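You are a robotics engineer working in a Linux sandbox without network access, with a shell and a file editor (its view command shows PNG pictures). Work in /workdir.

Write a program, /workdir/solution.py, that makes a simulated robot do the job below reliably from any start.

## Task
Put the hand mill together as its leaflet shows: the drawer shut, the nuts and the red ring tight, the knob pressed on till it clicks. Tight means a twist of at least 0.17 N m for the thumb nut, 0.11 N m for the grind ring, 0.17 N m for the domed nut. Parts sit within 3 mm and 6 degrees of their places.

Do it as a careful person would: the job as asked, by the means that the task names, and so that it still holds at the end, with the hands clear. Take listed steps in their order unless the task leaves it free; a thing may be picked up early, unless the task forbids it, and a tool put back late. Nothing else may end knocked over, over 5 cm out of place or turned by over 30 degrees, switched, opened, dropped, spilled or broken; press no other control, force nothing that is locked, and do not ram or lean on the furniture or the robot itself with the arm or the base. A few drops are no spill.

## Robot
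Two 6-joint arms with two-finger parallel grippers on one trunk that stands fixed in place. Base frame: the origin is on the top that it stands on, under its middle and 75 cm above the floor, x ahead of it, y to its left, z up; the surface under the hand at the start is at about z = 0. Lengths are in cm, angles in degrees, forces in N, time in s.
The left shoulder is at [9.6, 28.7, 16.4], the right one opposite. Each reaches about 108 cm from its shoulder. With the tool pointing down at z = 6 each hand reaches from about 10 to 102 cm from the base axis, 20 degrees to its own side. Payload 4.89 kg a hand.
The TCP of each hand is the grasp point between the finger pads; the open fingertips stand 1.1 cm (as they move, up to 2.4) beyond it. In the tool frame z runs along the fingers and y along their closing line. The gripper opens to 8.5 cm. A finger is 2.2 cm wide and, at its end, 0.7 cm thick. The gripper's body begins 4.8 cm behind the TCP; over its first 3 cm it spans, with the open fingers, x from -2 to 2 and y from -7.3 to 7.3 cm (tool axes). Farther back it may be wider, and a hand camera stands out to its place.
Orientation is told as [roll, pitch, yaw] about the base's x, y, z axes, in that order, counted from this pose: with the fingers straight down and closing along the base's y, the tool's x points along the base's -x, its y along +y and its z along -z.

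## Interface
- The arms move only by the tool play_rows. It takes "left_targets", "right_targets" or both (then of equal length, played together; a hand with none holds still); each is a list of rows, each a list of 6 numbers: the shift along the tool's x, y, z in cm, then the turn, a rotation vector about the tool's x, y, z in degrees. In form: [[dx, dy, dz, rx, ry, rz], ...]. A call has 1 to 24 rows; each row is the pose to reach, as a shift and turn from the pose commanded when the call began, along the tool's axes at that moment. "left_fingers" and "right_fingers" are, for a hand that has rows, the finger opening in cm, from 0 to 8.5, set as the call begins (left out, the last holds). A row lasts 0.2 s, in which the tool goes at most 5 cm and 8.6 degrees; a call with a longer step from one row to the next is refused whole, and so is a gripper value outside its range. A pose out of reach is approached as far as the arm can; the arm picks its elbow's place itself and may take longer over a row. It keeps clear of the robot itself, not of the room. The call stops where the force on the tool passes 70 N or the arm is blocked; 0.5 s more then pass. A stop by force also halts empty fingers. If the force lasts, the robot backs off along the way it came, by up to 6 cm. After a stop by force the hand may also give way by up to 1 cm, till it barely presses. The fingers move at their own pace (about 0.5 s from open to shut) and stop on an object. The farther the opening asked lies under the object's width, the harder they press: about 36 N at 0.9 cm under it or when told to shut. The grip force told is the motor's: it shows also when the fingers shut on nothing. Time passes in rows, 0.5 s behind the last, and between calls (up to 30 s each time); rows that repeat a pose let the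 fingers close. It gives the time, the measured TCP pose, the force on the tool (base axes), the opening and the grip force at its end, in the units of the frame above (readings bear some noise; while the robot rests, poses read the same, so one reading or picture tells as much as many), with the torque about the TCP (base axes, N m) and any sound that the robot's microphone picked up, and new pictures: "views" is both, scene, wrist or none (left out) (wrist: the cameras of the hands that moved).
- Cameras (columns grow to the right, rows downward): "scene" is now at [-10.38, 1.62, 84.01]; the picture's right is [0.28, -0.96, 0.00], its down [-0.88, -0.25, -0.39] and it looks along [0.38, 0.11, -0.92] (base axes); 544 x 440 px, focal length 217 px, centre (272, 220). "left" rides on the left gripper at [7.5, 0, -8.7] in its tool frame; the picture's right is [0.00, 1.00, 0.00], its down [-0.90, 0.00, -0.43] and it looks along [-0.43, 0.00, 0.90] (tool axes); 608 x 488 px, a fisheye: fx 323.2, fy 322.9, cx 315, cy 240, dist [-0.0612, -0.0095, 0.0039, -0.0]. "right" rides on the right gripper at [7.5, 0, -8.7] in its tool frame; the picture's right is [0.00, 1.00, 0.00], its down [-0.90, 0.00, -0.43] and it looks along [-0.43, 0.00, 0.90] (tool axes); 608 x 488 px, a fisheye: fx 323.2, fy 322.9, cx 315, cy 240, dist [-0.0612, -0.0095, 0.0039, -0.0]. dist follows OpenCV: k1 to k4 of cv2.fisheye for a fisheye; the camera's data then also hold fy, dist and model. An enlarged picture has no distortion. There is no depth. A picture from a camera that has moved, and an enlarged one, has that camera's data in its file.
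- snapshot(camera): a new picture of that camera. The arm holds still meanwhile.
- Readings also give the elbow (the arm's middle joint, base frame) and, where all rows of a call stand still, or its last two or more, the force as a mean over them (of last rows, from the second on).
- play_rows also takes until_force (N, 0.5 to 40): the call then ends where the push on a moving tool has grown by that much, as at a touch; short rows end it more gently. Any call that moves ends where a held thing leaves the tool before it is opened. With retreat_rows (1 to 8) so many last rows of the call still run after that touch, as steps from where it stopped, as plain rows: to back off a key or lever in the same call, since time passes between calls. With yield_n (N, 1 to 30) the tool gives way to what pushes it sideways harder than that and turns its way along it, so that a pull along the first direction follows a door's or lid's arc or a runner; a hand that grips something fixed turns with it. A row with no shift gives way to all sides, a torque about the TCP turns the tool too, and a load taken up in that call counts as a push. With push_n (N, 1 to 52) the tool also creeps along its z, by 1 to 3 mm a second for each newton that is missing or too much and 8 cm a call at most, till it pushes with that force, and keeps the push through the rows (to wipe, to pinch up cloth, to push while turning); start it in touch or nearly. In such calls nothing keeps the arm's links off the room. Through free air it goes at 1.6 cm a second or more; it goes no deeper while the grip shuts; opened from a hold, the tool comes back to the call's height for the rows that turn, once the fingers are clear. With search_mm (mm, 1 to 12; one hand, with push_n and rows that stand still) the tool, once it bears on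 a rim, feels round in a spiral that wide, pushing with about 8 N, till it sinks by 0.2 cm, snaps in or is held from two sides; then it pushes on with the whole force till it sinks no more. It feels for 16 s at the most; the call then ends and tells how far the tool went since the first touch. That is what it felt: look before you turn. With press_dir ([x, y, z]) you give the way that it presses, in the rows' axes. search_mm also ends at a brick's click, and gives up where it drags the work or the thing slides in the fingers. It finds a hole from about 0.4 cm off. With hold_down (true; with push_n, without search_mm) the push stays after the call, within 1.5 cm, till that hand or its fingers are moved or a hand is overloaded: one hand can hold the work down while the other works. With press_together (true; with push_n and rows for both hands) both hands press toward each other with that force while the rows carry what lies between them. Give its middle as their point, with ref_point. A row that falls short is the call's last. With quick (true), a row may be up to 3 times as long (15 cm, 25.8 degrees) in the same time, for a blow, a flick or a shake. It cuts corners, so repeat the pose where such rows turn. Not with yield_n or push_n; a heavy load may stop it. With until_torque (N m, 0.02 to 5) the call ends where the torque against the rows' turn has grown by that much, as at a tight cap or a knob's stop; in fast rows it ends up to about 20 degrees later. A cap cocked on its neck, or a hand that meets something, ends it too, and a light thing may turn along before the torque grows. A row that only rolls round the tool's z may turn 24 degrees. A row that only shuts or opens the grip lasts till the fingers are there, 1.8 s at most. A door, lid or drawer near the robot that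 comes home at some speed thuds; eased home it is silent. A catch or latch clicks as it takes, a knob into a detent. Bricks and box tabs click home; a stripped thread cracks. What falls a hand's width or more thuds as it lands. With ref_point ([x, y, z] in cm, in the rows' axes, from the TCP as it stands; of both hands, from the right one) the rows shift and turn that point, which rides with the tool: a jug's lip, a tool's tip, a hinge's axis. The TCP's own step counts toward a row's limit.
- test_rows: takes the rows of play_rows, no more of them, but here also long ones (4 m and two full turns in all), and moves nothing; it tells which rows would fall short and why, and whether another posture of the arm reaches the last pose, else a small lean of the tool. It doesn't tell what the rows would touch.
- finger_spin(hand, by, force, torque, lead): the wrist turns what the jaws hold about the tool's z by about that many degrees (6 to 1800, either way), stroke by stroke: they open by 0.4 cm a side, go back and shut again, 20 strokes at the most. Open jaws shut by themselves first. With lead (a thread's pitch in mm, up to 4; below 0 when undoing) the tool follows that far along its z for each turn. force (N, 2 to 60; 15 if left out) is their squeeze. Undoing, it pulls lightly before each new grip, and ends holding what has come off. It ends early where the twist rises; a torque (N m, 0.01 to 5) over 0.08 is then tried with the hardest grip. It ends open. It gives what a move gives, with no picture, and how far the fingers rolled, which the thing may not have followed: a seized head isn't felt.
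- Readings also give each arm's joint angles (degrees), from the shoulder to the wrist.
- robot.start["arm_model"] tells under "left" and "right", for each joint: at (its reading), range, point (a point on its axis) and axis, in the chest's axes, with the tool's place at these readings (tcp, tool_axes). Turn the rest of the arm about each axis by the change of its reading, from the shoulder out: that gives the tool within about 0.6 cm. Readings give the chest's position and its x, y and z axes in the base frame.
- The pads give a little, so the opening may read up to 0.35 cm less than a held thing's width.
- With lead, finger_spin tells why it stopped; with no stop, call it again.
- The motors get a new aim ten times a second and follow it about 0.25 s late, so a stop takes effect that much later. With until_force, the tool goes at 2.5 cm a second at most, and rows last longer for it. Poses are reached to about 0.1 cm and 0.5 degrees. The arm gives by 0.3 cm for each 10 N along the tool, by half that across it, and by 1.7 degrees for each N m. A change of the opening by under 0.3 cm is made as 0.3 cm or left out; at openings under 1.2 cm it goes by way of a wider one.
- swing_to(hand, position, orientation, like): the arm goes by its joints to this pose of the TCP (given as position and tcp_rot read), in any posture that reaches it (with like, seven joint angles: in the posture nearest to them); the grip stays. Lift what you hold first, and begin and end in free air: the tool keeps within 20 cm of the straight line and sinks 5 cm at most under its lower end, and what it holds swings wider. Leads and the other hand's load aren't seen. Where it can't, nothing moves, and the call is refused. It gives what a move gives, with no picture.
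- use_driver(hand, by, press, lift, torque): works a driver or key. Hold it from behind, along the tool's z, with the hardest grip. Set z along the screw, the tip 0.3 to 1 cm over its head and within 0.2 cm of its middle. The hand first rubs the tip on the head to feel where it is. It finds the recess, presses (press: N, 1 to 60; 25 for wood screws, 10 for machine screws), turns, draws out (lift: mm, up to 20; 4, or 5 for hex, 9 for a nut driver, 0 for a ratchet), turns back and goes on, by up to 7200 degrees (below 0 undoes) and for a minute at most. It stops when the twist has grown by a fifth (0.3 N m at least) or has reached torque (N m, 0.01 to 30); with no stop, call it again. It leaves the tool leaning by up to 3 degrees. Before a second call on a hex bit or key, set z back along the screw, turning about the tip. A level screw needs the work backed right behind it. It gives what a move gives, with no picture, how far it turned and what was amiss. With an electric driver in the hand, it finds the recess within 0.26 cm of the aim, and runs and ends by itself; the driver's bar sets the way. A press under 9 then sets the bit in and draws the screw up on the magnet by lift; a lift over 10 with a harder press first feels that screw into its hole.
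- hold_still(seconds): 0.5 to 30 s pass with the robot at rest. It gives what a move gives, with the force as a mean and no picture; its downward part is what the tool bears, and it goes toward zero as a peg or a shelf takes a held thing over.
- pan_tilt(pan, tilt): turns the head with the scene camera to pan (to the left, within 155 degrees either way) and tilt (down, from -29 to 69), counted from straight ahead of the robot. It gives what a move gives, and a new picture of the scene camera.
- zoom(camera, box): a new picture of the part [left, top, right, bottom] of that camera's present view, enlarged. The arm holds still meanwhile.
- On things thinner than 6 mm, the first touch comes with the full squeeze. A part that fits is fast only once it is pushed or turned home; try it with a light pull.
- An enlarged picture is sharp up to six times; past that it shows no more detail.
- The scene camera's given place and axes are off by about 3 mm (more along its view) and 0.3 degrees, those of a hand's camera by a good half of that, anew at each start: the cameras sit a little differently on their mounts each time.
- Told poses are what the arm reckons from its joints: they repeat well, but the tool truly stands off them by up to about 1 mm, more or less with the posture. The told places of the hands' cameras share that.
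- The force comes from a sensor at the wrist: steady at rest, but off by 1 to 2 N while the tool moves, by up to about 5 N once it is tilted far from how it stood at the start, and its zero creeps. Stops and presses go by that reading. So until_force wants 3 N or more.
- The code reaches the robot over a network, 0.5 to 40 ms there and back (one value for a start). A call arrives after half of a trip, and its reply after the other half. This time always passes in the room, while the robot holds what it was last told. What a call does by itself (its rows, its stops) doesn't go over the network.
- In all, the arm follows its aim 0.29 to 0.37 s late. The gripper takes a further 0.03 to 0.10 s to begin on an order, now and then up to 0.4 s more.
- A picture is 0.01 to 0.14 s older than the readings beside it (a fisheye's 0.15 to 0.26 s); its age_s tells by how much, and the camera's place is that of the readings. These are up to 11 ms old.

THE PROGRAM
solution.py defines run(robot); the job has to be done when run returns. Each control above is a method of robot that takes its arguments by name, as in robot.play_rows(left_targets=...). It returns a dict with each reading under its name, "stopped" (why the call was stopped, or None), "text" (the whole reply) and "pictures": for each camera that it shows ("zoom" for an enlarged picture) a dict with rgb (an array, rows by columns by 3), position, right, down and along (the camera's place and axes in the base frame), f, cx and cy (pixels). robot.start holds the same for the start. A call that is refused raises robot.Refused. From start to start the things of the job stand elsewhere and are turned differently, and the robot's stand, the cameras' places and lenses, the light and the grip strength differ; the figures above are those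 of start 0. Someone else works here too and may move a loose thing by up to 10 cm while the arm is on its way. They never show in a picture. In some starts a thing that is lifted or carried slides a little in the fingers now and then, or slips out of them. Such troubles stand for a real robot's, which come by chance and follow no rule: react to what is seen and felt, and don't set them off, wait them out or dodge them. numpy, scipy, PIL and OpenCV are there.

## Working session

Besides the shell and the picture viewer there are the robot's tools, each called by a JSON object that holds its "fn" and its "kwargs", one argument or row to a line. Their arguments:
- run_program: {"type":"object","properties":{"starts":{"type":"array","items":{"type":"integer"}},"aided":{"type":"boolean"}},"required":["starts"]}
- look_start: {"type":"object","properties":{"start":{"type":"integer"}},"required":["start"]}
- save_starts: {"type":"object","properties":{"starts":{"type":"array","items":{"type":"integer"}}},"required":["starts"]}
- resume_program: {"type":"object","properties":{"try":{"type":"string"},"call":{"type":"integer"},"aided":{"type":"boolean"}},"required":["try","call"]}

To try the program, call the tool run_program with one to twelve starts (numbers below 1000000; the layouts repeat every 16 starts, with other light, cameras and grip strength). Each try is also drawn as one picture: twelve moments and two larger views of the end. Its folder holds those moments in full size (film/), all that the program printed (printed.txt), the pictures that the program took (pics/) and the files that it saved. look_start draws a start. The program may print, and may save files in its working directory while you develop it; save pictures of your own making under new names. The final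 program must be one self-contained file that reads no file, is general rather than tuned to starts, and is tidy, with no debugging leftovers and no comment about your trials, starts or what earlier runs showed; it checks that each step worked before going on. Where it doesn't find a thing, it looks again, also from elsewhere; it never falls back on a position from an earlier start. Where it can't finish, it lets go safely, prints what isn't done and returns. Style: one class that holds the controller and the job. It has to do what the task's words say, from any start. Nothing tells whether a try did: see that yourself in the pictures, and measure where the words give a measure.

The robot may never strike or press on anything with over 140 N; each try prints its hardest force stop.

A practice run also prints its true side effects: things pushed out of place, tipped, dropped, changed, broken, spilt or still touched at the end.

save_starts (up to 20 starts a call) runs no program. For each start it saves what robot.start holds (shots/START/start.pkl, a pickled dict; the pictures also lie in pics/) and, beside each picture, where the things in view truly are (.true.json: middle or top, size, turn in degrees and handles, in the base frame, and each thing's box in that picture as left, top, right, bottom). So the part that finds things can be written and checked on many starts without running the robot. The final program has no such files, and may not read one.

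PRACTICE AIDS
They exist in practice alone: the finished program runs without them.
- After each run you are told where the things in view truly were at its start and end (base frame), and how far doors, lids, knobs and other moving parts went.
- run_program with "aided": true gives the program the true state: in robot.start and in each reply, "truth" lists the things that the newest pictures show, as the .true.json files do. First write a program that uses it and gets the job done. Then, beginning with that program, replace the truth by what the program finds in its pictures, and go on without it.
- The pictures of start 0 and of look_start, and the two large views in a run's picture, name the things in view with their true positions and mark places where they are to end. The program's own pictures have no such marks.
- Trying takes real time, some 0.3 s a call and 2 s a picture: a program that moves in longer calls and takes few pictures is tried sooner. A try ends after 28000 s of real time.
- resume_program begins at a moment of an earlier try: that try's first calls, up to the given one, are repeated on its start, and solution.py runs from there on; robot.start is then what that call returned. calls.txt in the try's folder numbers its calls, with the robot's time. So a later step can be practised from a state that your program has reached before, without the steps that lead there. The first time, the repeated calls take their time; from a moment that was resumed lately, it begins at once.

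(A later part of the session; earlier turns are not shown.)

```bash
cd /workdir && cat src/05_things.py
```

```text
# ------------------------------------------------------------------ the things
# Each part's origin is the middle of its underside. The case opens toward its -y, its posts stand on its x axis.
POST, CRANK_ARM, BOARD_TOP = 5.3, 7.5, 1.4
FLOOR, BUSHING, DECK, POST_TOP, POST_TIP, SPINDLE_TIP = 0.98, 6.4, 7.2, 11.8, 13.72, 18.2
TOPS = {"board": BOARD_TOP, "case": DECK}
SPINDLE_STAND = frame((8.0, 5.5, 0.4))
SHAPES = {
    "case": shape(
        block("walnut", (-6.4, 6.4), (-6.4, 6.4), (0, FLOOR)),
        block("walnut", (-5.4, -4.63), (-5.4, 5.4), (FLOOR, 6.2)),
        block("walnut", (4.63, 5.4), (-5.4, 5.4), (FLOOR, 6.2)),
        block("walnut", (-4.63, 4.63), (4.63, 5.4), (FLOOR, 6.2)),
        block("walnut", (-4.63, 4.63), (-5.4, -4.63), (4.9, 6.2)),
        block("walnut", (-6.4, 6.4), (-6.4, 6.4), (6.2, DECK), [(0, 0, 2.24)]),
        *(lathe("brass", [(DECK, 0.6), (POST_TOP, 0.6)], at=(x, 0, 0)) for x in (-POST, POST)),
        *(lathe("steel", [(POST_TOP, 0.29), (13.6, 0.29), (POST_TIP, 0.2)], at=(x, 0, 0)) for x in (-POST, POST))),
    "drawer": seamless(shape(
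        block("beech", (-4.13, 4.13), (-4.27, 4.5), (0, 0.42)),
        block("beech", (-4.51, -4.13), (-4.27, 4.85), (0, 3.42)),
        block("beech", (4.13, 4.51), (-4.27, 4.85), (0, 3.42)),
        block("beech", (-4.13, 4.13), (4.5, 4.85), (0, 3.42)),
        block("beech", (-4.51, 4.51), (-4.85, -4.27), (0, 3.78)),
        lathe("brass", [(4.85, 0.24), (5.9, 0.24)], at=(0, 0, 2.02), turn=90 * X),
        lathe("brass", [(5.9, 0.79), (6.65, 0.79)], at=(0, 0, 2.02), turn=90 * X))),
    "spindle": shape(
        lathe("steel", [(0, 0.42), (0.1, 0.5), (1.0, 0.5)]),
        lathe("steel", [(1.0, 0.8), (1.2, 0.8)]),
        lathe("steel", [(1.2, 0.5), (10.9, 0.5)]),
        block("steel", (-0.35, 0.35), (-0.35, 0.35), (10.9, 11.6)),
        lathe("steel", [(11.6, 0.29), (12.65, 0.29), (12.8, 0.2)])),
    "cone": shape(lathe("ivory", [(0, 1.37), (0.86, 1.29), (1.8, 0.86)], (0.62, 0.53))),
    "burr": shape(lathe("black", [(0, 2.08), (1.8, 2.08)], (1.585, 1.69))),
    "hopper": shape(
        lathe("copper", [(0, 2.45), (1.0, 2.45)], (2.15, 0)),
        lathe("copper", [(1.0, 2.4), (3.2, 3.88), (4.2, 3.88)], (0, 3.7))),
    "bridge": shape(
        block("black", (-6.3, 6.3), (-1.2, 1.2), (0, 0.79), [(-POST, 0, 0.355), (POST, 0, 0.355), (0, 0, 0.53)]),
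        lathe("steel", [(0.79, 0.825), (1.8, 0.825)], (0, 0.53))),
    "nut": shape(
        lathe("brass", [(0, 0.7), (0.42, 0.7)], (0.39, 0)),
        lathe("brass", [(0.42, 1.06), (1.4, 1.06)], (0, 0.33))),
    "ring": shape(lathe("red", [(0, 1.675), (1.4, 1.675)], (1.01, 0.55))),
    "spring": shape(lathe("steel", [(0, 0.71), (1.1, 0.71)], (0.57, 0.57))),
    "collar": shape(lathe("white", [(0, 1.1), (0.82, 1.1)], (0.55, 0.55))),
    "crank": shape(
        lathe("black", [(0, 1.0), (0.78, 1.0)]),
        block("black", (0.8, 7.0), (-0.58, 0.58), (0, 0.78)),
        lathe("black", [(0, 0.8), (0.78, 0.8)], at=(CRANK_ARM, 0, 0)),
        lathe("steel", [(0.78, 0.3), (2.1, 0.3), (2.2, 0.22)], at=(CRANK_ARM, 0, 0)),
        block("black", (-0.374, 0.374), (-0.374, 0.374), (0, 0.78))),
    "dome": shape(
        lathe("steel", [(0, 0.7), (0.47, 0.7)], (0.39, 0)),
        lathe("steel", [(0.47, 1.17), (1.32, 1.17), (1.55, 0.75), (1.7, 0.25)])),
    "knob": shape(lathe("walnut", [(0, 0.9), (1.5, 1.32), (2.45, 1.36), (2.8, 0.9), (3.0, 0.3)], (0.38, 0))),
    "board": shape(
        block("beech", (-10.75, 10.75), (-8.5, 8.5), (0, BOARD_TOP)),
        *(lathe("beech", [(BOARD_TOP, r), (2.1, r)], at=(x, y, 0))
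          for x, y, r in ((-2.7, 5.5, 0.45), (2.7, 5.5, 0.42), (-8.05, -6.0, 0.28)))),
    "leaflet": shape(block("paper", (-15.25, 15.25), (-21, 21), (0, 0.1))),
}
# Where the fingers hold a round part: the height, and the width there.
BANDS = {"spindle": (9.3, 1.0), "cone": (0.45, 2.75), "burr": (0.9, 4.2), "hopper": (3.7, 7.8), "nut": (0.9, 2.2),
         "ring": (0.7, 3.4), "spring": (0.6, 1.5), "collar": (0.42, 2.2), "dome": (0.9, 2.35), "knob": (2.0, 2.75)}
# The parts in the leaflet's order: where each sits along the case's x, the height of its seat, how far above
# the seat it may come to rest when it is put on, and the height of the tip or hole that it has to find.
PLACES = {"spindle": (0, 5.4, 0, BUSHING), "cone": (0, 6.6, 0.5, SPINDLE_TIP), "burr": (0, 6.6, 0.1, SPINDLE_TIP),
          "hopper": (0, 7.6, 0, SPINDLE_TIP), "bridge": (0, POST_TOP, 0, SPINDLE_TIP),
          "first nut": (POST, 12.6, 0.6, POST_TIP), "second nut": (-POST, 12.6, 0.6, POST_TIP),
          "ring": (0, 12.7, 0.4, SPINDLE_TIP), "spring": (0, 14.1, 0, SPINDLE_TIP), "collar": (0, 15.25, 0, SPINDLE_TIP),
          "crank": (0, 16.25, 0.05, SPINDLE_TIP), "dome": (0, 17.0, 0.6, SPINDLE_TIP), "knob": (CRANK_ARM, 17.0, 0, 18.4)}
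DRAWER_SHUT = frame((0, -0.28, FLOOR))
# The pitch of each thread, and the twist in N m that counts as tight.
THREADS = {"nut": (0.1, 0.17), "ring": (0.15, 0.11), "dome": (0.1, 0.17)}
MAKESHIFT = 2.0
REVERSIBLE = ("spring", "collar")
# The parts in the order of search, the most striking first, with the agreement of edges to be expected of each.
CLARITY = {"spindle": 0.5, "drawer": 1.6, "hopper": 1.5, "ring": 1.0, "bridge": 0.9, "crank": 0.7, "burr": 1.3, "knob": 0.55,
           "first nut": 0.7, "second nut": 0.7, "collar": 1.2, "cone": 0.9, "dome": 0.55, "spring": 0.75}

# Colours against the table's: the logs of red / green, green / blue and brightness, then how much each varies.
PAINTS = {"walnut": (0.35, 0.27, -0.7, 0.09, 0.1, 0.6), "beech": (0.25, 0.4, -0.1, 0.08, 0.1, 0.5),
          "brass": (0.26, 0.9, -0.3, 0.14, 0.3, 0.8), "red": (0.9, 0.06, -0.4, 0.28, 0.16, 0.7),
          "copper": (0.55, 0.42, -0.7, 0.18, 0.22, 1.0), "paper": (0.03, 0.05, 0.7, 0.09, 0.1, 0.35),
          "ivory": (0.04, 0.08, 0.2, 0.08, 0.09, 0.5), "white": (0.02, 0.03, 0.45, 0.08, 0.08, 0.5),
          "steel": (0.02, 0.03, 0.1, 0.14, 0.18, 0.7), "black": (0.02, 0, -1.1, 0.12, 0.12, 0.55)}


@functools.cache
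def sides_of(kind):
    """The tilts, other than upright and upside down, at which a round part rests on a side of its outline."""
    corners = SHAPES[kind].corners
    outline = ConvexHull(corners[np.abs(corners[:, 1]) < 1e-6][:, [0, 2]])
    return {round(angle(-row[:2], (0, 1))) for row in outline.equations} - {0, 180}


@functools.cache
def tilts_of(kind):
    """The ways a thing may lie, as rotation vectors, the usual one first. A round part may also lean on something."""
    if kind in BANDS and kind != "spindle":
        leans = [tilt for tilt in (20, 40, 62, 140) if all(abs(tilt - side) > 9 for side in sides_of(kind))]
        return [(tilt, 0, 0) for tilt in (0, 180, *sides_of(kind), *leans) if tilt <= 90 or kind not in REVERSIBLE]
    tilts = {"leaflet": [-60 * Y], "spindle": [90 * X], "bridge": np.outer((0, 90, 165), X),
             "crank": [0 * X, 90 * X, -90 * X, 180 * unit([1, 0, 0.09])]}
    return [tuple(tilt) for tilt in tilts.get(kind, [0 * X])]


def resting(kind, tilt, yaw=0, place=(0, 0, 0)):
    """The pose with this tilt and yaw in which a thing lies on the place."""
    form, pose = SHAPES[kind], frame(turn=yaw * Z) @ frame(turn=tilt)
    return shifted(pose, np.subtract(place, [*carry(pose, form.middle)[:2], carry(pose, form.corners)[:, 2].min()]))


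@functools.cache
def probes_of(kind, tilt=None):
    """Where to test colours: points of the skin with their normals and paints, then points just round the thing.
    Without a tilt they serve for any way that it may lie."""
    form, pose, random = SHAPES[kind], resting(kind, tilt or 0 * Z), np.random.default_rng(0)
    points, normals = carry(pose, form.skin[:, :3]), form.skin[:, 3:6] @ pose[:3, :3].T
    weights = form.skin[:, 6] * (distance(form, pose, points + 0.05 * normals) > 0)
    weights *= normals[:, 2] > (-0.7 if tilt else -2)
    for paint in set(form.paints):
        weights[form.paints == paint] /= weights[form.paints == paint].sum() ** 0.3 + 1e-9
    picks = random.choice(len(points), 70, p=weights / weights.sum())
    cloud, away, axes = carry(pose, form.cloud), min(0.9 + 0.06 * form.size, 1.5), slice(2 if tilt else 3)
    halo = random.choice(cloud, 4000)
    ways = heading(random.uniform(0, 360, 4000)) if tilt else unit(random.normal(size=(4000, 3)))
    outer = np.argsort(-cKDTree(cloud[:, axes]).query((halo + away * ways)[:, axes])[0])[:40 if tilt else 60]
    halo, ways = (halo + away * ways)[outer], np.tile(Z, (len(outer), 1)) if tilt else ways[outer]
    paints = [list(PAINTS).index(paint) for paint in [*form.paints[picks], *form.paints[[0] * len(halo)]]]
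    return Record(points=carry(inverse(pose), np.vstack([points[picks], halo])),
                  normals=np.vstack([normals[picks], ways]) @ pose[:3, :3],
                  paints=np.array(paints), on=np.arange(len(paints)) < len(picks))


def bay_gaps(poses, points):
    """For each pose of the case: how far each point is from the case, and from the drawer's lane before it."""
    x, y, _ = np.moveaxis((points - poses[..., None, :3, 3]) @ poses[..., :3, :3], -1, 0)
    return np.array([np.maximum(abs(x), abs(y)) - 6.4, np.maximum(abs(x) - 4.5, abs(y + 12.5) - 6.1)])


def kind_of(name):
    return name.split()[-1]


def new_thing(name, pose):
    """grip: its pose in the tool's axes while it is held; fitted: whether it sits on the mill."""
    return Record(name=name, kind=kind_of(name), form=SHAPES[kind_of(name)], pose=pose, grip=None, fitted=False)


def tilt_of(pose):
    return angle(pose[:3, 2], Z)


def tidied(kind, pose):
    """The same pose of a round part, with its x axis level and, if it is alike at both ends, its z axis upward."""
    if kind not in BANDS:
        return pose
    axis, middle = pose[:3, 2] * (-1 if kind in REVERSIBLE and pose[2, 2] < 0 else 1), SHAPES[kind].middle
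    across = unit(np.cross(Z, axis) + 1e-9 * X)
    return frame(carry(pose, middle), np.column_stack([across, np.cross(axis, across), axis])) @ frame(-middle)


@functools.cache
def load_balls(kind):
    points, radius = thinned(SHAPES[kind].cloud, 70 if SHAPES[kind].size > 3 else 30)
    return np.column_stack([points, np.full(len(points), radius / 2)])


def likenesses(kind):
    """The turns that leave a part as it was."""
    turns = [frame(turn=yaw * Z) for yaw in range(0, 360, 15 if kind in BANDS else 180 if kind == "bridge" else 360)]
    return np.array(turns)


@functools.cache
def grips_of(kind):
    """The ways to hold a part: the point between the pads, the width there, the tool's pose, and a cost.
    Those that cost MAKESHIFT or more only serve to set the part aside."""
    round_about = range(0, 360, 30)
    if kind in BANDS:
        height, width = BANDS[kind]
        spots = [(z * Z, 0, width, 0) for z in ((height, 6.5) if kind == "spindle" else [height])]
    elif kind == "case":
        spots = [((x, 0, 10.2), yaw, 1.18, 0) for x in (-POST, POST) for yaw in (90, 270)]
    elif kind == "drawer":
        spots = [((x, -2.8, 2.8), yaw, 0.38, 0) for x in (-4.32, 4.32) for yaw in (90, 270)]
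        spots += [((0, y, 2.8), yaw, width, MAKESHIFT) for y, width in ((4.68, 0.35), (-4.56, 0.58)) for yaw in (0, 180)]
        spots += [((0, -6.3, 2.02), yaw, 1.58, MAKESHIFT + 1) for yaw in (90, 270)]
    elif kind == "bridge":
        spots = [((x, 0, 0.4), yaw, 2.4, 0.1 * abs(x)) for x in (0, 2.9, -2.9) for yaw in (0, 180)]
        spots += [(1.35 * Z, yaw, 1.65, MAKESHIFT) for yaw in round_about]
    else:
        spots = [((x, 0, 0.4), yaw, 1.16, 0.1 * (x - 2.6)) for x in (2.6, 4.0, 5.2) for yaw in (0, 180)]
        spots += [((x, 0, z), yaw, width, MAKESHIFT) for yaw in round_about
                  for x, z, width in ((0, 0.4, 2.0), (CRANK_ARM, 0.4, 1.6), (CRANK_ARM, 1.6, 0.6))]
    grips = []
    for (point, yaw, width, cost), lean, depth, aside in itertools.product(
            spots, range(-180, 180, 15), (1.3, 0.9, 0.65, 0.45, 0.2, 0.05), (0, -0.55, 0.55)):
        if (lean % 180 or not aside) and (kind in BANDS or abs(lean) <= 45 or depth in (0.9, 0.45) and not aside):
            pose = hand_pose(point, yaw, lean) @ frame((-aside, 0, depth - fingertip(width)))
            balls = placed(pose, gripper_balls(round(width, 1)))
            if kind in BANDS or (distance(SHAPES[kind], np.eye(4), balls[:, :3]) > balls[:, 3] - 0.12).all():
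                more = (1.3 - depth) + abs(aside) / 2 + MAKESHIFT * (kind not in BANDS and abs(lean) > 45)
                grips.append(Record(point=np.array(point), width=width, lean=lean, pose=pose, cost=cost + more))
    return grips
```

```bash
cd /workdir && cat src/10_robot.py src/20_fit.py
```

```text
class MillBuilder:
    """The controller of both arms, and the job."""

    def __init__(self, robot):
        self.robot, self.now = robot, robot.start
        self.aim = {hand: self.tool(hand) for hand in HANDS}
        self.load = dict.fromkeys(HANDS)
        self.mount = {camera: np.eye(4) for camera in (*HANDS, "scene")}
        self.grey = {camera: np.full(3, 105.0) for camera in self.mount}
        self.lens = {camera: self.view_of(camera, shot) for camera, shot in robot.start["pictures"].items()}
        self.rest = {hand: min(self.joints(hand)[0], 0) for hand in HANDS}
        self.way_out = dict.fromkeys(HANDS)
        self.things, self.last_seen = {}, {}
        self.walls, self.right_edge = np.zeros((0, 3)), np.inf
        self.bay, self.crank_yaw, self.heard = None, 0, ""
        self.failures, self.random = 0, np.random.default_rng(0)

    def whim(self, count=None):
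        """Random costs that grow once a step has failed twice, so that the next try goes another way."""
        return self.random.uniform(0, 0.7 * max(self.failures - 1, 0), count)

    # ---------------------------------------------------------------- readings and plain moves
    def call(self, control, **arguments):
        reply = getattr(self.robot, control)(**arguments)
        self.heard += "".join(row for row in reply["text"].splitlines() if row.startswith("heard"))
        if "left_position" in reply:
            self.now = reply
        return reply

    def tool(self, hand):
        turn = Rotation.from_euler("xyz", self.now[hand + "_tcp_rot"], degrees=True).as_matrix()
        return frame(self.now[hand + "_position"], turn * [-1, 1, -1])

    def joints(self, hand):
        return np.delete(self.now[hand + "_joint angles"], 2)

    def opening(self, hand):
        return float(np.clip(self.now[hand + "_opening"], 0, 8.5))

    def force(self, hand):
        return np.array(self.now[hand + "_ft_force"])

    def play(self, hand, poses, fingers=None, **options):
        """Takes the tool through the poses. Returns why it stopped early, or None."""
        if fingers is not None:
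            options[hand + "_fingers"] = float(np.clip(fingers, 0, 8.5))
        for first in range(0, len(poses), 24):
            steps = inverse(self.aim[hand]) @ np.array(poses[first:first + 24])
            rows = [[*map(float, step[:3, 3]), *map(float, turn_of(step))] for step in steps]
            stopped = self.call("play_rows", **{hand + "_targets": rows}, **options)["stopped"]
            goal, there = self.aim[hand] @ steps[-1], self.tool(hand)
            arrived = not stopped and "push_n" not in options and np.less(gap(goal, there), (0.5, 2)).all()
            self.aim[hand] = between(there, goal, 0.7) if arrived else there
            if stopped:
                return stopped
        return None

    def glide(self, hand, goal, step=4.0, **options):
        return self.play(hand, [*line(self.aim[hand], goal, step), goal], **options)

    def nudge(self, hand, by, step=4.0, **options):
        return self.glide(hand, shifted(self.aim[hand], by), step, **options)

    def set_fingers(self, hand, opening):
        self.play(hand, [self.aim[hand]] * 3, opening)

    # ---------------------------------------------------------------- keeping clear
    def body(self, hand):
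        """The balls of an arm as it stands."""
        gripper = placed(self.tool(hand), gripper_balls(round(self.opening(hand), 1)))
        return np.vstack([gripper, arm_at(hand, self.joints(hand))[1]])

    def obstacles(self, without=()):
        clouds = [carry(thing.pose, thing.form.cloud) for name, thing in self.things.items()
                  if name not in without and thing.grip is None]
        return cKDTree(np.vstack([self.walls, *clouds]), balanced_tree=False, compact_nodes=False)

    def room(self, hand, joints, opening, obstacles, load=None, other=None):
        """How much room the hand, its arm and its load have at these joint angles, 2.5 cm at the most."""
        room, valid = np.full(len(joints), -9.0), np.isfinite(joints).all(-1)
        if not valid.any():
            return room
        poses, arm = arm_at(hand, joints[valid])
        gripper = gripper_balls(round(opening, 1))
        gripper = gripper + np.outer(0.05 * np.maximum(-gripper[:, 2] - 2, 0), [0, 0, 0, 1])
        small, large = placed(poses, gripper[gripper[:, 3] < 1.3]), placed(poses, gripper[gripper[:, 3] >= 1.3])
        held, rooms = [] if load is None else [placed(poses, load)], [np.full(len(poses), 2.5)]
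        for balls in (small, large, *held, arm + [0, 0, 0, 0.5]):
            near = obstacles.query(balls[..., :3], distance_upper_bound=balls[..., 3].max() + 2.5)[0]
            rooms.append((np.minimum(near, balls[..., 2]) - balls[..., 3]).min(1))
        hand_balls = np.concatenate([small[:, ::5], large[:, ::2], *held], 1)
        moving = np.concatenate([hand_balls, arm[:, SHOULDER_BALLS:]], 1)
        beside = BASES if other is None else np.vstack([BASES, other[other[:, 3] > 0.5][::2]])
        rooms += [apart(moving, MAST) + 1.0, apart(moving, beside) - 2.4, apart(hand_balls, arm[:, :UPPER_BALLS]) - 2.2]
        room[valid] = np.min(rooms, 0)
        return room

    def carried(self, hand):
        """The balls of what the hand holds, in the tool's axes."""
        thing = self.load[hand]
        return None if thing is None else placed(thing.grip, load_balls(thing.kind))

    @staticmethod
    def shaft(hand, pose, room_on):
        """Joint angles, each with its room, that lead straight up from the pose, or aside where something hangs over it."""
        def step_to(steps, least):
            way = joints_for(hand, [shifted(pose, step) for step in steps], slack=4)
            room = room_on(way)
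            return room.max() > least and (steps[room.argmax()], way[room.argmax()], room.max())
        stops, found = [], step_to([0 * Z], -8)
        while found and len(stops) < 21:
            pose, stops = shifted(pose, found[0]), [*stops, found[1:]]
            found = (step_to([1.5 * Z], min(stops[0][1], 0.15) - 0.12)
                     or step_to(1.2 * heading(np.arange(0, 360, 45)), stops[-1][1] + 0.1))
        return stops

    def route(self, hand, goal, opening):
        """Joint angles that lead to the goal: straight up, across, straight down. None if no way is clear."""
        obstacles, other, load = self.obstacles(), self.body(OTHER[hand]), self.carried(hand)
        marks = np.array([[0, 0, 0, 0], [7, 0, -9, 0], [0, 6, -6, 0]])

        def room_on(way):
            return self.room(hand, way, opening, obstacles, load, other)

        def allowed(way, ends, growth):
            """The room to ask for on the way: what there is at its ends, and more with the distance from them."""
            places = placed(arm_at(hand, np.vstack([way, *(end[0] for end in ends)]))[0], marks)
            return np.min([room - 0.1 + growth * np.linalg.norm(places[:-2] - place, axis=-1).max(1)
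                           for (_, room), place in zip(ends, places[-2:])], 0)
        shafts = [self.shaft(hand, pose, room_on) for pose in (self.aim[hand], goal)]
        stops = [{min(k, len(shaft) - 1) for k in (0, 2, 5, 9, 14, 20) if shaft} for shaft in shafts]
        bends = np.vstack([np.zeros(6), np.outer((1, 2), (8, -14, 6, -8, 0, 0)),
                           np.random.default_rng(0).normal((-5, -10, -5, 0, 0, 0), (18, 12, 15, 15, 10, 25), (30, 6))])
        options = []
        for i, j, k in itertools.product(*stops, range(len(bends))):
            first, last = shafts[0][i][0], shafts[1][j][0]
            middle = (first + last) / 2 + bends[k]
            if np.less(JOINT_RANGE[0], middle).all() and np.less(middle, JOINT_RANGE[1]).all():
                options.append((2 * (i + j) + 2 * k + np.abs([first - middle, last - middle]).max(1).sum(), i, j, middle))
        best, lowest = None, np.inf
        for tried, (cost, i, j, middle) in enumerate(sorted(options, key=lambda option: option[0])):
            if cost >= lowest or (best is not None and tried > 60):
                break
            tops = shafts[0][i], shafts[1][j]
            way = np.vstack([np.linspace(a, b, int(np.abs(a - b).max() / 2.5) + 2)
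                             for a, b in itertools.pairwise([tops[0][0], middle, tops[1][0]])])
            least = np.minimum(allowed(way, tops, 0.15), 0.8)
            if (room_on(way[2::5]) > least[2::5]).all() and ((room := room_on(way)) > least).all():
                cost += 40 * max((np.minimum(allowed(way, (shafts[0][0], shafts[1][0]), 0.1), 2.5) - room).max(), 0)
                if cost < lowest:
                    rise, fall = ([joints for joints, _ in shaft[:k + 1]] for shaft, k in zip(shafts, (i, j)))
                    best, lowest = np.vstack([rise, way, fall[::-1]]), cost
        return best

    def travel(self, hand, goal, fingers=None, needed=True):
        """Goes to the goal through free air. Unless it is needed, it may return False for want of a way."""
        way = self.route(hand, goal, max(fingers or 0, self.opening(hand)))
        if way is None:
            if needed:
                raise RuntimeError(f"the {hand} hand has no clear way")
            return False
        poses, rows = arm_at(hand, way)[0], [self.aim[hand]]
        for pose, following in itertools.pairwise(poses):
            if np.greater(gap(rows[-1], following), (4.5, 7)).any():
                rows += list(line(rows[-1], pose, 4.5))
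        rows += [*line(rows[-1], goal, 2.5), goal]
        self.way_out[hand] = None
        stopped = self.play(hand, rows[1:], fingers)
        if stopped or np.greater(gap(self.tool(hand), goal), (1, 4)).any():
            raise RuntimeError(f"the {hand} hand did not arrive: {stopped}")
        self.way_out[hand] = goal[:3, 3]
        return True

    def back_out(self, hand):
        """Goes straight back to where the hand's last travel ended."""
        if self.way_out[hand] is not None:
            self.nudge(hand, self.way_out[hand] - self.aim[hand][:3, 3], 1.2)

    def parked(self, hand):
        """The tool's pose and the arm's balls when it is drawn back, high and to its own side."""
        pose, arm = arm_at(hand, np.array([self.rest[hand], -10, 84, 74, 90, self.rest[hand]]))
        return pose, np.vstack([placed(pose, gripper_balls(8.5)), arm])

    def is_parked(self, hand):
        return gap(self.tool(hand), self.parked(hand)[0])[0] < 3

    def park(self, hand):
        if not self.is_parked(hand):
            self.travel(hand, self.parked(hand)[0])

    # ---------------------------------------------------------------- pictures
    def view_of(self, camera, shot):
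        axes = Rotation.from_matrix(np.column_stack([shot["right"], shot["down"], shot["along"]])).as_matrix()
        told = frame(shot["position"], axes)
        view = Record(camera=camera, rgb=shot["rgb"], told=told, pose=told @ self.mount[camera], dist=shot.get("dist"),
                      f=np.array([shot["f"], shot.get("fy", shot["f"])]), centre=np.array([shot["cx"], shot["cy"]]),
                      layers={}, tool=told @ inverse(HAND_CAMERA))
        balls = np.vstack([self.body("left"), self.body("right"), BASES, MAST[:4]])
        rays = balls[:, :3] - told[:3, 3]
        lengths, corners = np.linalg.norm(rays, axis=1), sight(view, np.multiply(shot["rgb"].shape[1::-1], [[0], [0.5], [1]]))
        spans = np.degrees(np.arcsin(np.minimum((balls[:, 3] + 0.3) / lengths, 1)))
        field = angle(corners, corners[1]).max() + 5
        view.balls = balls[(lengths > balls[:, 3] + 2.2) & (angle(rays, corners[1]) < field + spans)]
        view.held = {thing.name: (thing.form, self.tool(hand) @ thing.grip, 0.15)
                     for hand, thing in self.load.items() if thing}
        view.grey = self.table_colour(view)
        return view

    def table_colour(self, view):
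        """The table's grey as this camera gives it, taken anew from each picture that shows much of the table."""
        points = grid_round((30, 8), (20, 34), 1.5)
        points = points[self.in_sight(view, points, [])]
        if len(points) > 350:
            colours = sample(view.rgb, project(view, points)[None])[0] + 1.0
            tints = np.diff(np.log(colours))
            alike = (np.abs(tints - tints[::10, None]) < 0.08).all(-1)
            self.grey[view.camera] = np.median(colours[alike[alike.sum(1).argmax()]], 0)
        return self.grey[view.camera]

    def picture(self, camera, points=None):
        """A new picture: the whole view, or enlarged round these points."""
        if points is None:
            return self.view_of(camera, self.call("snapshot", camera=camera)["pictures"][camera])
        lens = self.lens[camera]
        if camera in HANDS:
            lens.pose = self.tool(camera) @ HAND_CAMERA @ self.mount[camera]
        pixels, size = project(lens, points), np.array(lens.rgb.shape[1::-1])
        half = np.clip(np.ptp(pixels, axis=0).max() * 0.55 + 12, 45, 210)
        middle = np.clip((pixels.min(0) + pixels.max(0)) / 2, half, size - half)
        box = [int(edge) for edge in (*(middle - half), *(middle + half))]
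        return self.view_of(camera, self.call("zoom", camera=camera, box=box)["pictures"]["zoom"])

    def screens(self, *without):
        """The things that may hide others, as posed shapes."""
        return [(thing.form, thing.pose, 0.2 if name == "leaflet" else -0.12) for name, thing in self.things.items()
                if name not in without and thing.grip is None]

    @staticmethod
    def layer(view, level):
        """The picture halved level times and smoothed, with the table's grey as its unit."""
        if level not in view.layers:
            image = view.rgb.astype(np.float32)
            for _ in range(level):
                image = cv2.resize(image, None, fx=0.5, fy=0.5, interpolation=cv2.INTER_AREA)
            view.layers[level] = cv2.GaussianBlur(image, (0, 0), 0.8) / view.grey.astype(np.float32)
        return view.layers[level]

    @staticmethod
    def unscreened(eye, points, balls, screens):
        """Which points have none of these balls and posed shapes between them and the eye."""
        middle = points.mean(0)
        size = np.linalg.norm(points - middle, axis=1).max()
        seen = ~behind(balls[covers(balls, middle[None], eye, size + 0.1)[0]], points, eye, 0.1)
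        for form, pose, margin in screens:
            near = seen & behind(np.append(carry(pose, form.middle), form.size)[None], points, eye, max(margin, 0))
            if near.any():
                seen[near] = ~hidden(form, pose, points[near], eye, margin)
        return seen

    def in_sight(self, view, points, screens):
        """Which points the picture shows."""
        eye, pixels = view.pose[:3, 3], project(view, points)
        seen = ((pixels > 2) & (pixels < np.array(view.rgb.shape[1::-1]) - 2)).all(-1)
        seen &= unit(points - eye) @ view.pose[:3, 2] > 0.6
        if seen.any():
            seen[seen] = self.unscreened(eye, points[seen], view.balls, screens)
        return seen

    # ---------------------------------------------------------------- fitting shapes to edges
    def outline(self, form, pose, view, screens=()):
        """Points of the shape's edges that the view shows, and the step along the edge at each."""
        rows = form.edges
        toward = carry(inverse(pose), view.pose[:3, 3]) - rows[:, :3]
        one, two = dot(toward, rows[:, 6:9]) > 0, dot(toward, rows[:, 9:12]) > 0
        rows = rows[(one != two) | (one & (rows[:, 12] > 0))]
        points = carry(pose, rows[:, :3])
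        own = [(form, pose, -0.015)] * (len(form.solids) > 1)
        seen = self.in_sight(view, points, [*own, *screens, *(held for held in view.held.values() if held[0] is not form)])
        return points[seen], rows[seen, 3:6] @ pose[:3, :3].T

    def edge_equations(self, form, pose, view, reach, screens, pivot):
        """For each edge point: how a shift and a turn of the shape move it across the edge in the picture,
        how far off the picture's edge lies (both in cm), how clear that edge is, and the length it stands for."""
        points, steps = self.outline(form, pose, view, screens)
        if len(points) < 4:
            return np.zeros((0, 6)), np.zeros(0), np.zeros(0), np.zeros(0)
        pixels = project(view, points)
        moves = np.stack([project(view, points + 0.01 * axis) - pixels for axis in (X, Y, Z)], -1) / 0.01
        along = np.einsum("nij,nj->ni", moves, steps)
        across = unit(along[:, ::-1] * [1, -1])
        slopes = np.einsum("ni,nij->nj", across, moves)
        scale = np.linalg.norm(slopes, axis=1) + 1e-6
        level = int(np.clip(np.log2(reach * np.median(scale) / 4), 0, 3))
        span = max(reach * np.median(scale) / 2 ** level, 2.0)
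        offsets = np.arange(-np.ceil(span) - 2, np.ceil(span) + 2.1, 0.5)
        lines = pixels[:, None] / 2 ** level + offsets[:, None] * across[:, None]
        side = 1.5 * across[:, None, ::-1] * [1, -1]
        values = sum(sample(self.layer(view, level), lines + k * side) for k in (-1, 0, 1)) / 3
        strength = np.linalg.norm(values[:, 3:] - values[:, :-3], axis=-1)
        before, here, after = strength[:, :-2], strength[:, 1:-1], strength[:, 2:]
        places = offsets[1:-4] + 0.75 + 0.25 * (after - before) / np.maximum(2 * here - before - after, 1e-6)
        contrast = here / (values[:, 2:-3].mean(-1) + 0.3)
        clear = (here >= before) * (here > after) * contrast ** 2 / (contrast ** 2 + 0.08 ** 2)
        best = np.arange(len(points)), (clear * np.sqrt(contrast) * np.exp(-np.minimum(places / span, 9) ** 2)).argmax(1)
        slopes /= scale[:, None]
        return (np.hstack([slopes, np.radians(np.cross(points - pivot, slopes))]),
                np.clip(places[best], -99, 99) * 2 ** level / scale, clear[best], np.linalg.norm(along, axis=1) / scale)

    def fit(self, form, pose, views, give, reaches, screens=(), axes=np.eye(3), about=(0, 0, 0), mount_give=(0,) * 6):
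        """Draws the pose to the edges in the views. give: how freely it may shift along the axes and turn about
        them, round its point about; mount_give: the same for the camera on its mount.
        Returns the pose and the share of its edges that are seen there."""
        basis, mount = np.kron(np.eye(2), axes) * give, np.diag(mount_give)
        total, share = np.zeros(12), 0.0
        for reach in reaches:
            parts, pivot = [], carry(pose, about)
            for view in views:
                slopes, *rest = self.edge_equations(form, pose, view, reach, screens, pivot)
                lever = np.radians(np.cross(pivot - view.pose[:3, 3], slopes[:, :3]))
                camera = -np.hstack([slopes[:, :3], slopes[:, 3:] + lever]) @ np.kron(np.eye(2), view.pose[:3, :3])
                parts.append([np.hstack([slopes @ basis, camera @ mount]), *rest])
            slopes, gaps, clear, lengths = (np.concatenate(p) for p in zip(*parts))
            if len(gaps) < 8:
                return pose, 0.0
            step = np.zeros(12)
            for width in (1.0, 0.5, 0.3):
                near = 1 / (1 + ((gaps - slopes @ step) / (width * reach)) ** 2) ** 2
                weights = clear * near * np.sqrt(lengths) / (0.5 * reach) ** 2
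                step = np.linalg.solve((slopes.T * weights) @ slopes + np.eye(12), slopes.T @ (weights * gaps) - total)
            share = (clear * lengths) @ (np.abs(gaps - slopes @ step) < 0.6 * reach) / lengths.sum()
            total += step
            move, slip = basis @ step[:6], mount @ step[6:]
            pose = shifted(turned(pose, move[3:], pivot), move[:3])
            for view in views:
                view.pose = view.pose @ frame(slip[:3], slip[3:])
        return pose, share

    # ---------------------------------------------------------------- close looks
    def vantage(self, points, near, without=(), others=(), hands=HANDS):
        """A hand and a pose from which its camera sees the points well, and not as the other views do; or None."""
        target, obstacles = (points.min(0) + points.max(0)) / 2, self.obstacles()
        options, points = [], thinned(points, 30)[0]
        for hand in hands:
            poses, costs = [], []
            for yaw, lean, more in itertools.product(range(0, 360, 20), (0, -14, 14, -28), (0, 5, 11, 19)):
                poses.append(looking_at(target, near + more, yaw, lean))
                way = target - carry(poses[-1], HAND_CAMERA[:3, 3])
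                costs.append(more / 12 + abs(lean) / 40 + 0.3 * self.is_parked(hand) + max(target[1] * MIRROR[hand][1], 0) / 80
                             + sum(max(42 - angle(way, target - view.pose[:3, 3]), 0) / 10 for view in others))
            joints = joints_for(hand, poses)
            costs += np.abs(joints - self.joints(hand)).max(1) / 250 + strain(joints) + self.whim(len(poses))
            options += [(cost, hand, pose, row) for cost, pose, row in zip(costs, poses, joints) if np.isfinite(cost)]
        best, lowest = None, np.inf
        for cost, hand, pose, joints in sorted(options, key=lambda option: option[0]):
            if cost >= lowest:
                break
            other = self.parked(OTHER[hand])[1]
            if self.room(hand, joints[None], 8.5, obstacles, None, other)[0] > 1.5:
                balls = np.vstack([arm_at(hand, joints)[1], other, BASES, MAST[:4]])
                cost += 5 * (1 - self.unscreened(carry(pose, HAND_CAMERA[:3, 3]), points, balls, self.screens(*without)).mean())
                if cost < lowest:
                    best, lowest = (hand, pose), cost
        return best

    def look(self, points, near, without=(), others=(), hands=HANDS):
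        """An enlarged picture of the points by one of the hands, or None if neither gets there."""
        while hands and (found := self.vantage(points, near, without, others, hands)):
            hand, pose = found
            self.park(OTHER[hand])
            if self.travel(hand, pose, 8.5, needed=False):
                return self.picture(hand, points)
            hands = set(hands) - {hand}
        return None

    def calibrate(self, hand):
        """Finds how the hand's camera sits on its mount, and the case's pose, from views all round the case."""
        case, views, fits = self.things["case"], [], []
        self.park(OTHER[hand])
        for yaw, lean in ((-140, -18), (-70, 5), (0, -25), (70, 0), (140, -18)):
            for far, less, turn in itertools.product((24, 31, 38), (1, 0.4, -0.3), (0, 20, -20)):
                pose = looking_at(carry(case.pose, DECK * Z), far, yaw + turn + 10 * self.whim(), lean * less)
                room = self.room(hand, joints_for(hand, [pose]), 8.5, self.obstacles(), None, self.body(OTHER[hand]))[0]
                if room > 1.5 and self.travel(hand, pose, 8.5, needed=False):
                    views.append(self.picture(hand, carry(case.pose, case.form.corners)))
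                    break
        if len(views) < 3:
            raise RuntimeError(f"the {hand} hand does not get round the case")
        give, screens = (1, 1, 0.03, 0.05, 0.05, 3), self.screens("case")
        poses = [case.pose @ frame(turn=yaw * Z) for yaw in range(-44, 45, 4)]
        rough, = self.likeliest(case.form, poses, views, screens, 0.2, grid_round((0, 0), 3, 0.3))
        for quarter in (0, 90):
            copies = [Record(**vars(view)) for view in views]
            pose, _ = self.fit(case.form, rough @ frame(turn=quarter * Z), copies, give, (0.9, 0.6, 0.4), screens)
            pose, share = self.fit(case.form, flat(pose), copies, give, (0.4, 0.3, 0.2, 0.15, 0.1, 0.08, 0.06), screens,
                                   mount_give=(0.2, 0.2, 0.2, 0.25, 0.25, 0.25))
            fits.append((self.agreement(case.form, pose, copies, screens, 0)[0], share, pose, copies))
        self.say("quarters", np.array([one[:2] for one in fits]).T.flatten())
        _, share, pose, views = max(fits, key=lambda one: one[0])
        self.trace("calibrated", case, views, pose, share)
        if share < 0.35:
            raise RuntimeError(f"the {hand} camera could not be checked on the case")
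        self.mount[hand] = inverse(views[0].told) @ views[0].pose
        self.move_case(pose)

    def openness(self, pose):
        """Above 0 if the case, taken at this pose, shows its opening where it should: two jambs, and no wall's foot."""
        lines = [(np.linspace((x, -5.41, 2.2), (x, -5.41, 4.2), 20), X) for x in (-4.63, 4.63)]
        lines.append((np.linspace((-4, -5.41, FLOOR), (4, -5.41, FLOOR), 20), Z))
        view = self.look(carry(pose, np.vstack([points for points, _ in lines])), 24)
        if view is None:
            return 0.0
        steps = [abs(np.log(np.divide(*(sample(view.rgb, project(view, carry(pose, points + side * across))[None]).mean() + 2
                                        for side in (-0.22, 0.22))))) for points, across in lines]
        self.trace("openness " + str(np.array(steps)), self.things["case"], [view], pose, 0)
        return (steps[0] + steps[1]) / 2 - steps[2]

    def move_case(self, pose):
        """Notes the case's pose, and with it those of the parts on it."""
        change = pose @ inverse(self.things["case"].pose)
        for thing in self.things.values():
            if thing.fitted or thing.name == "case":
                thing.pose = change @ thing.pose
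```

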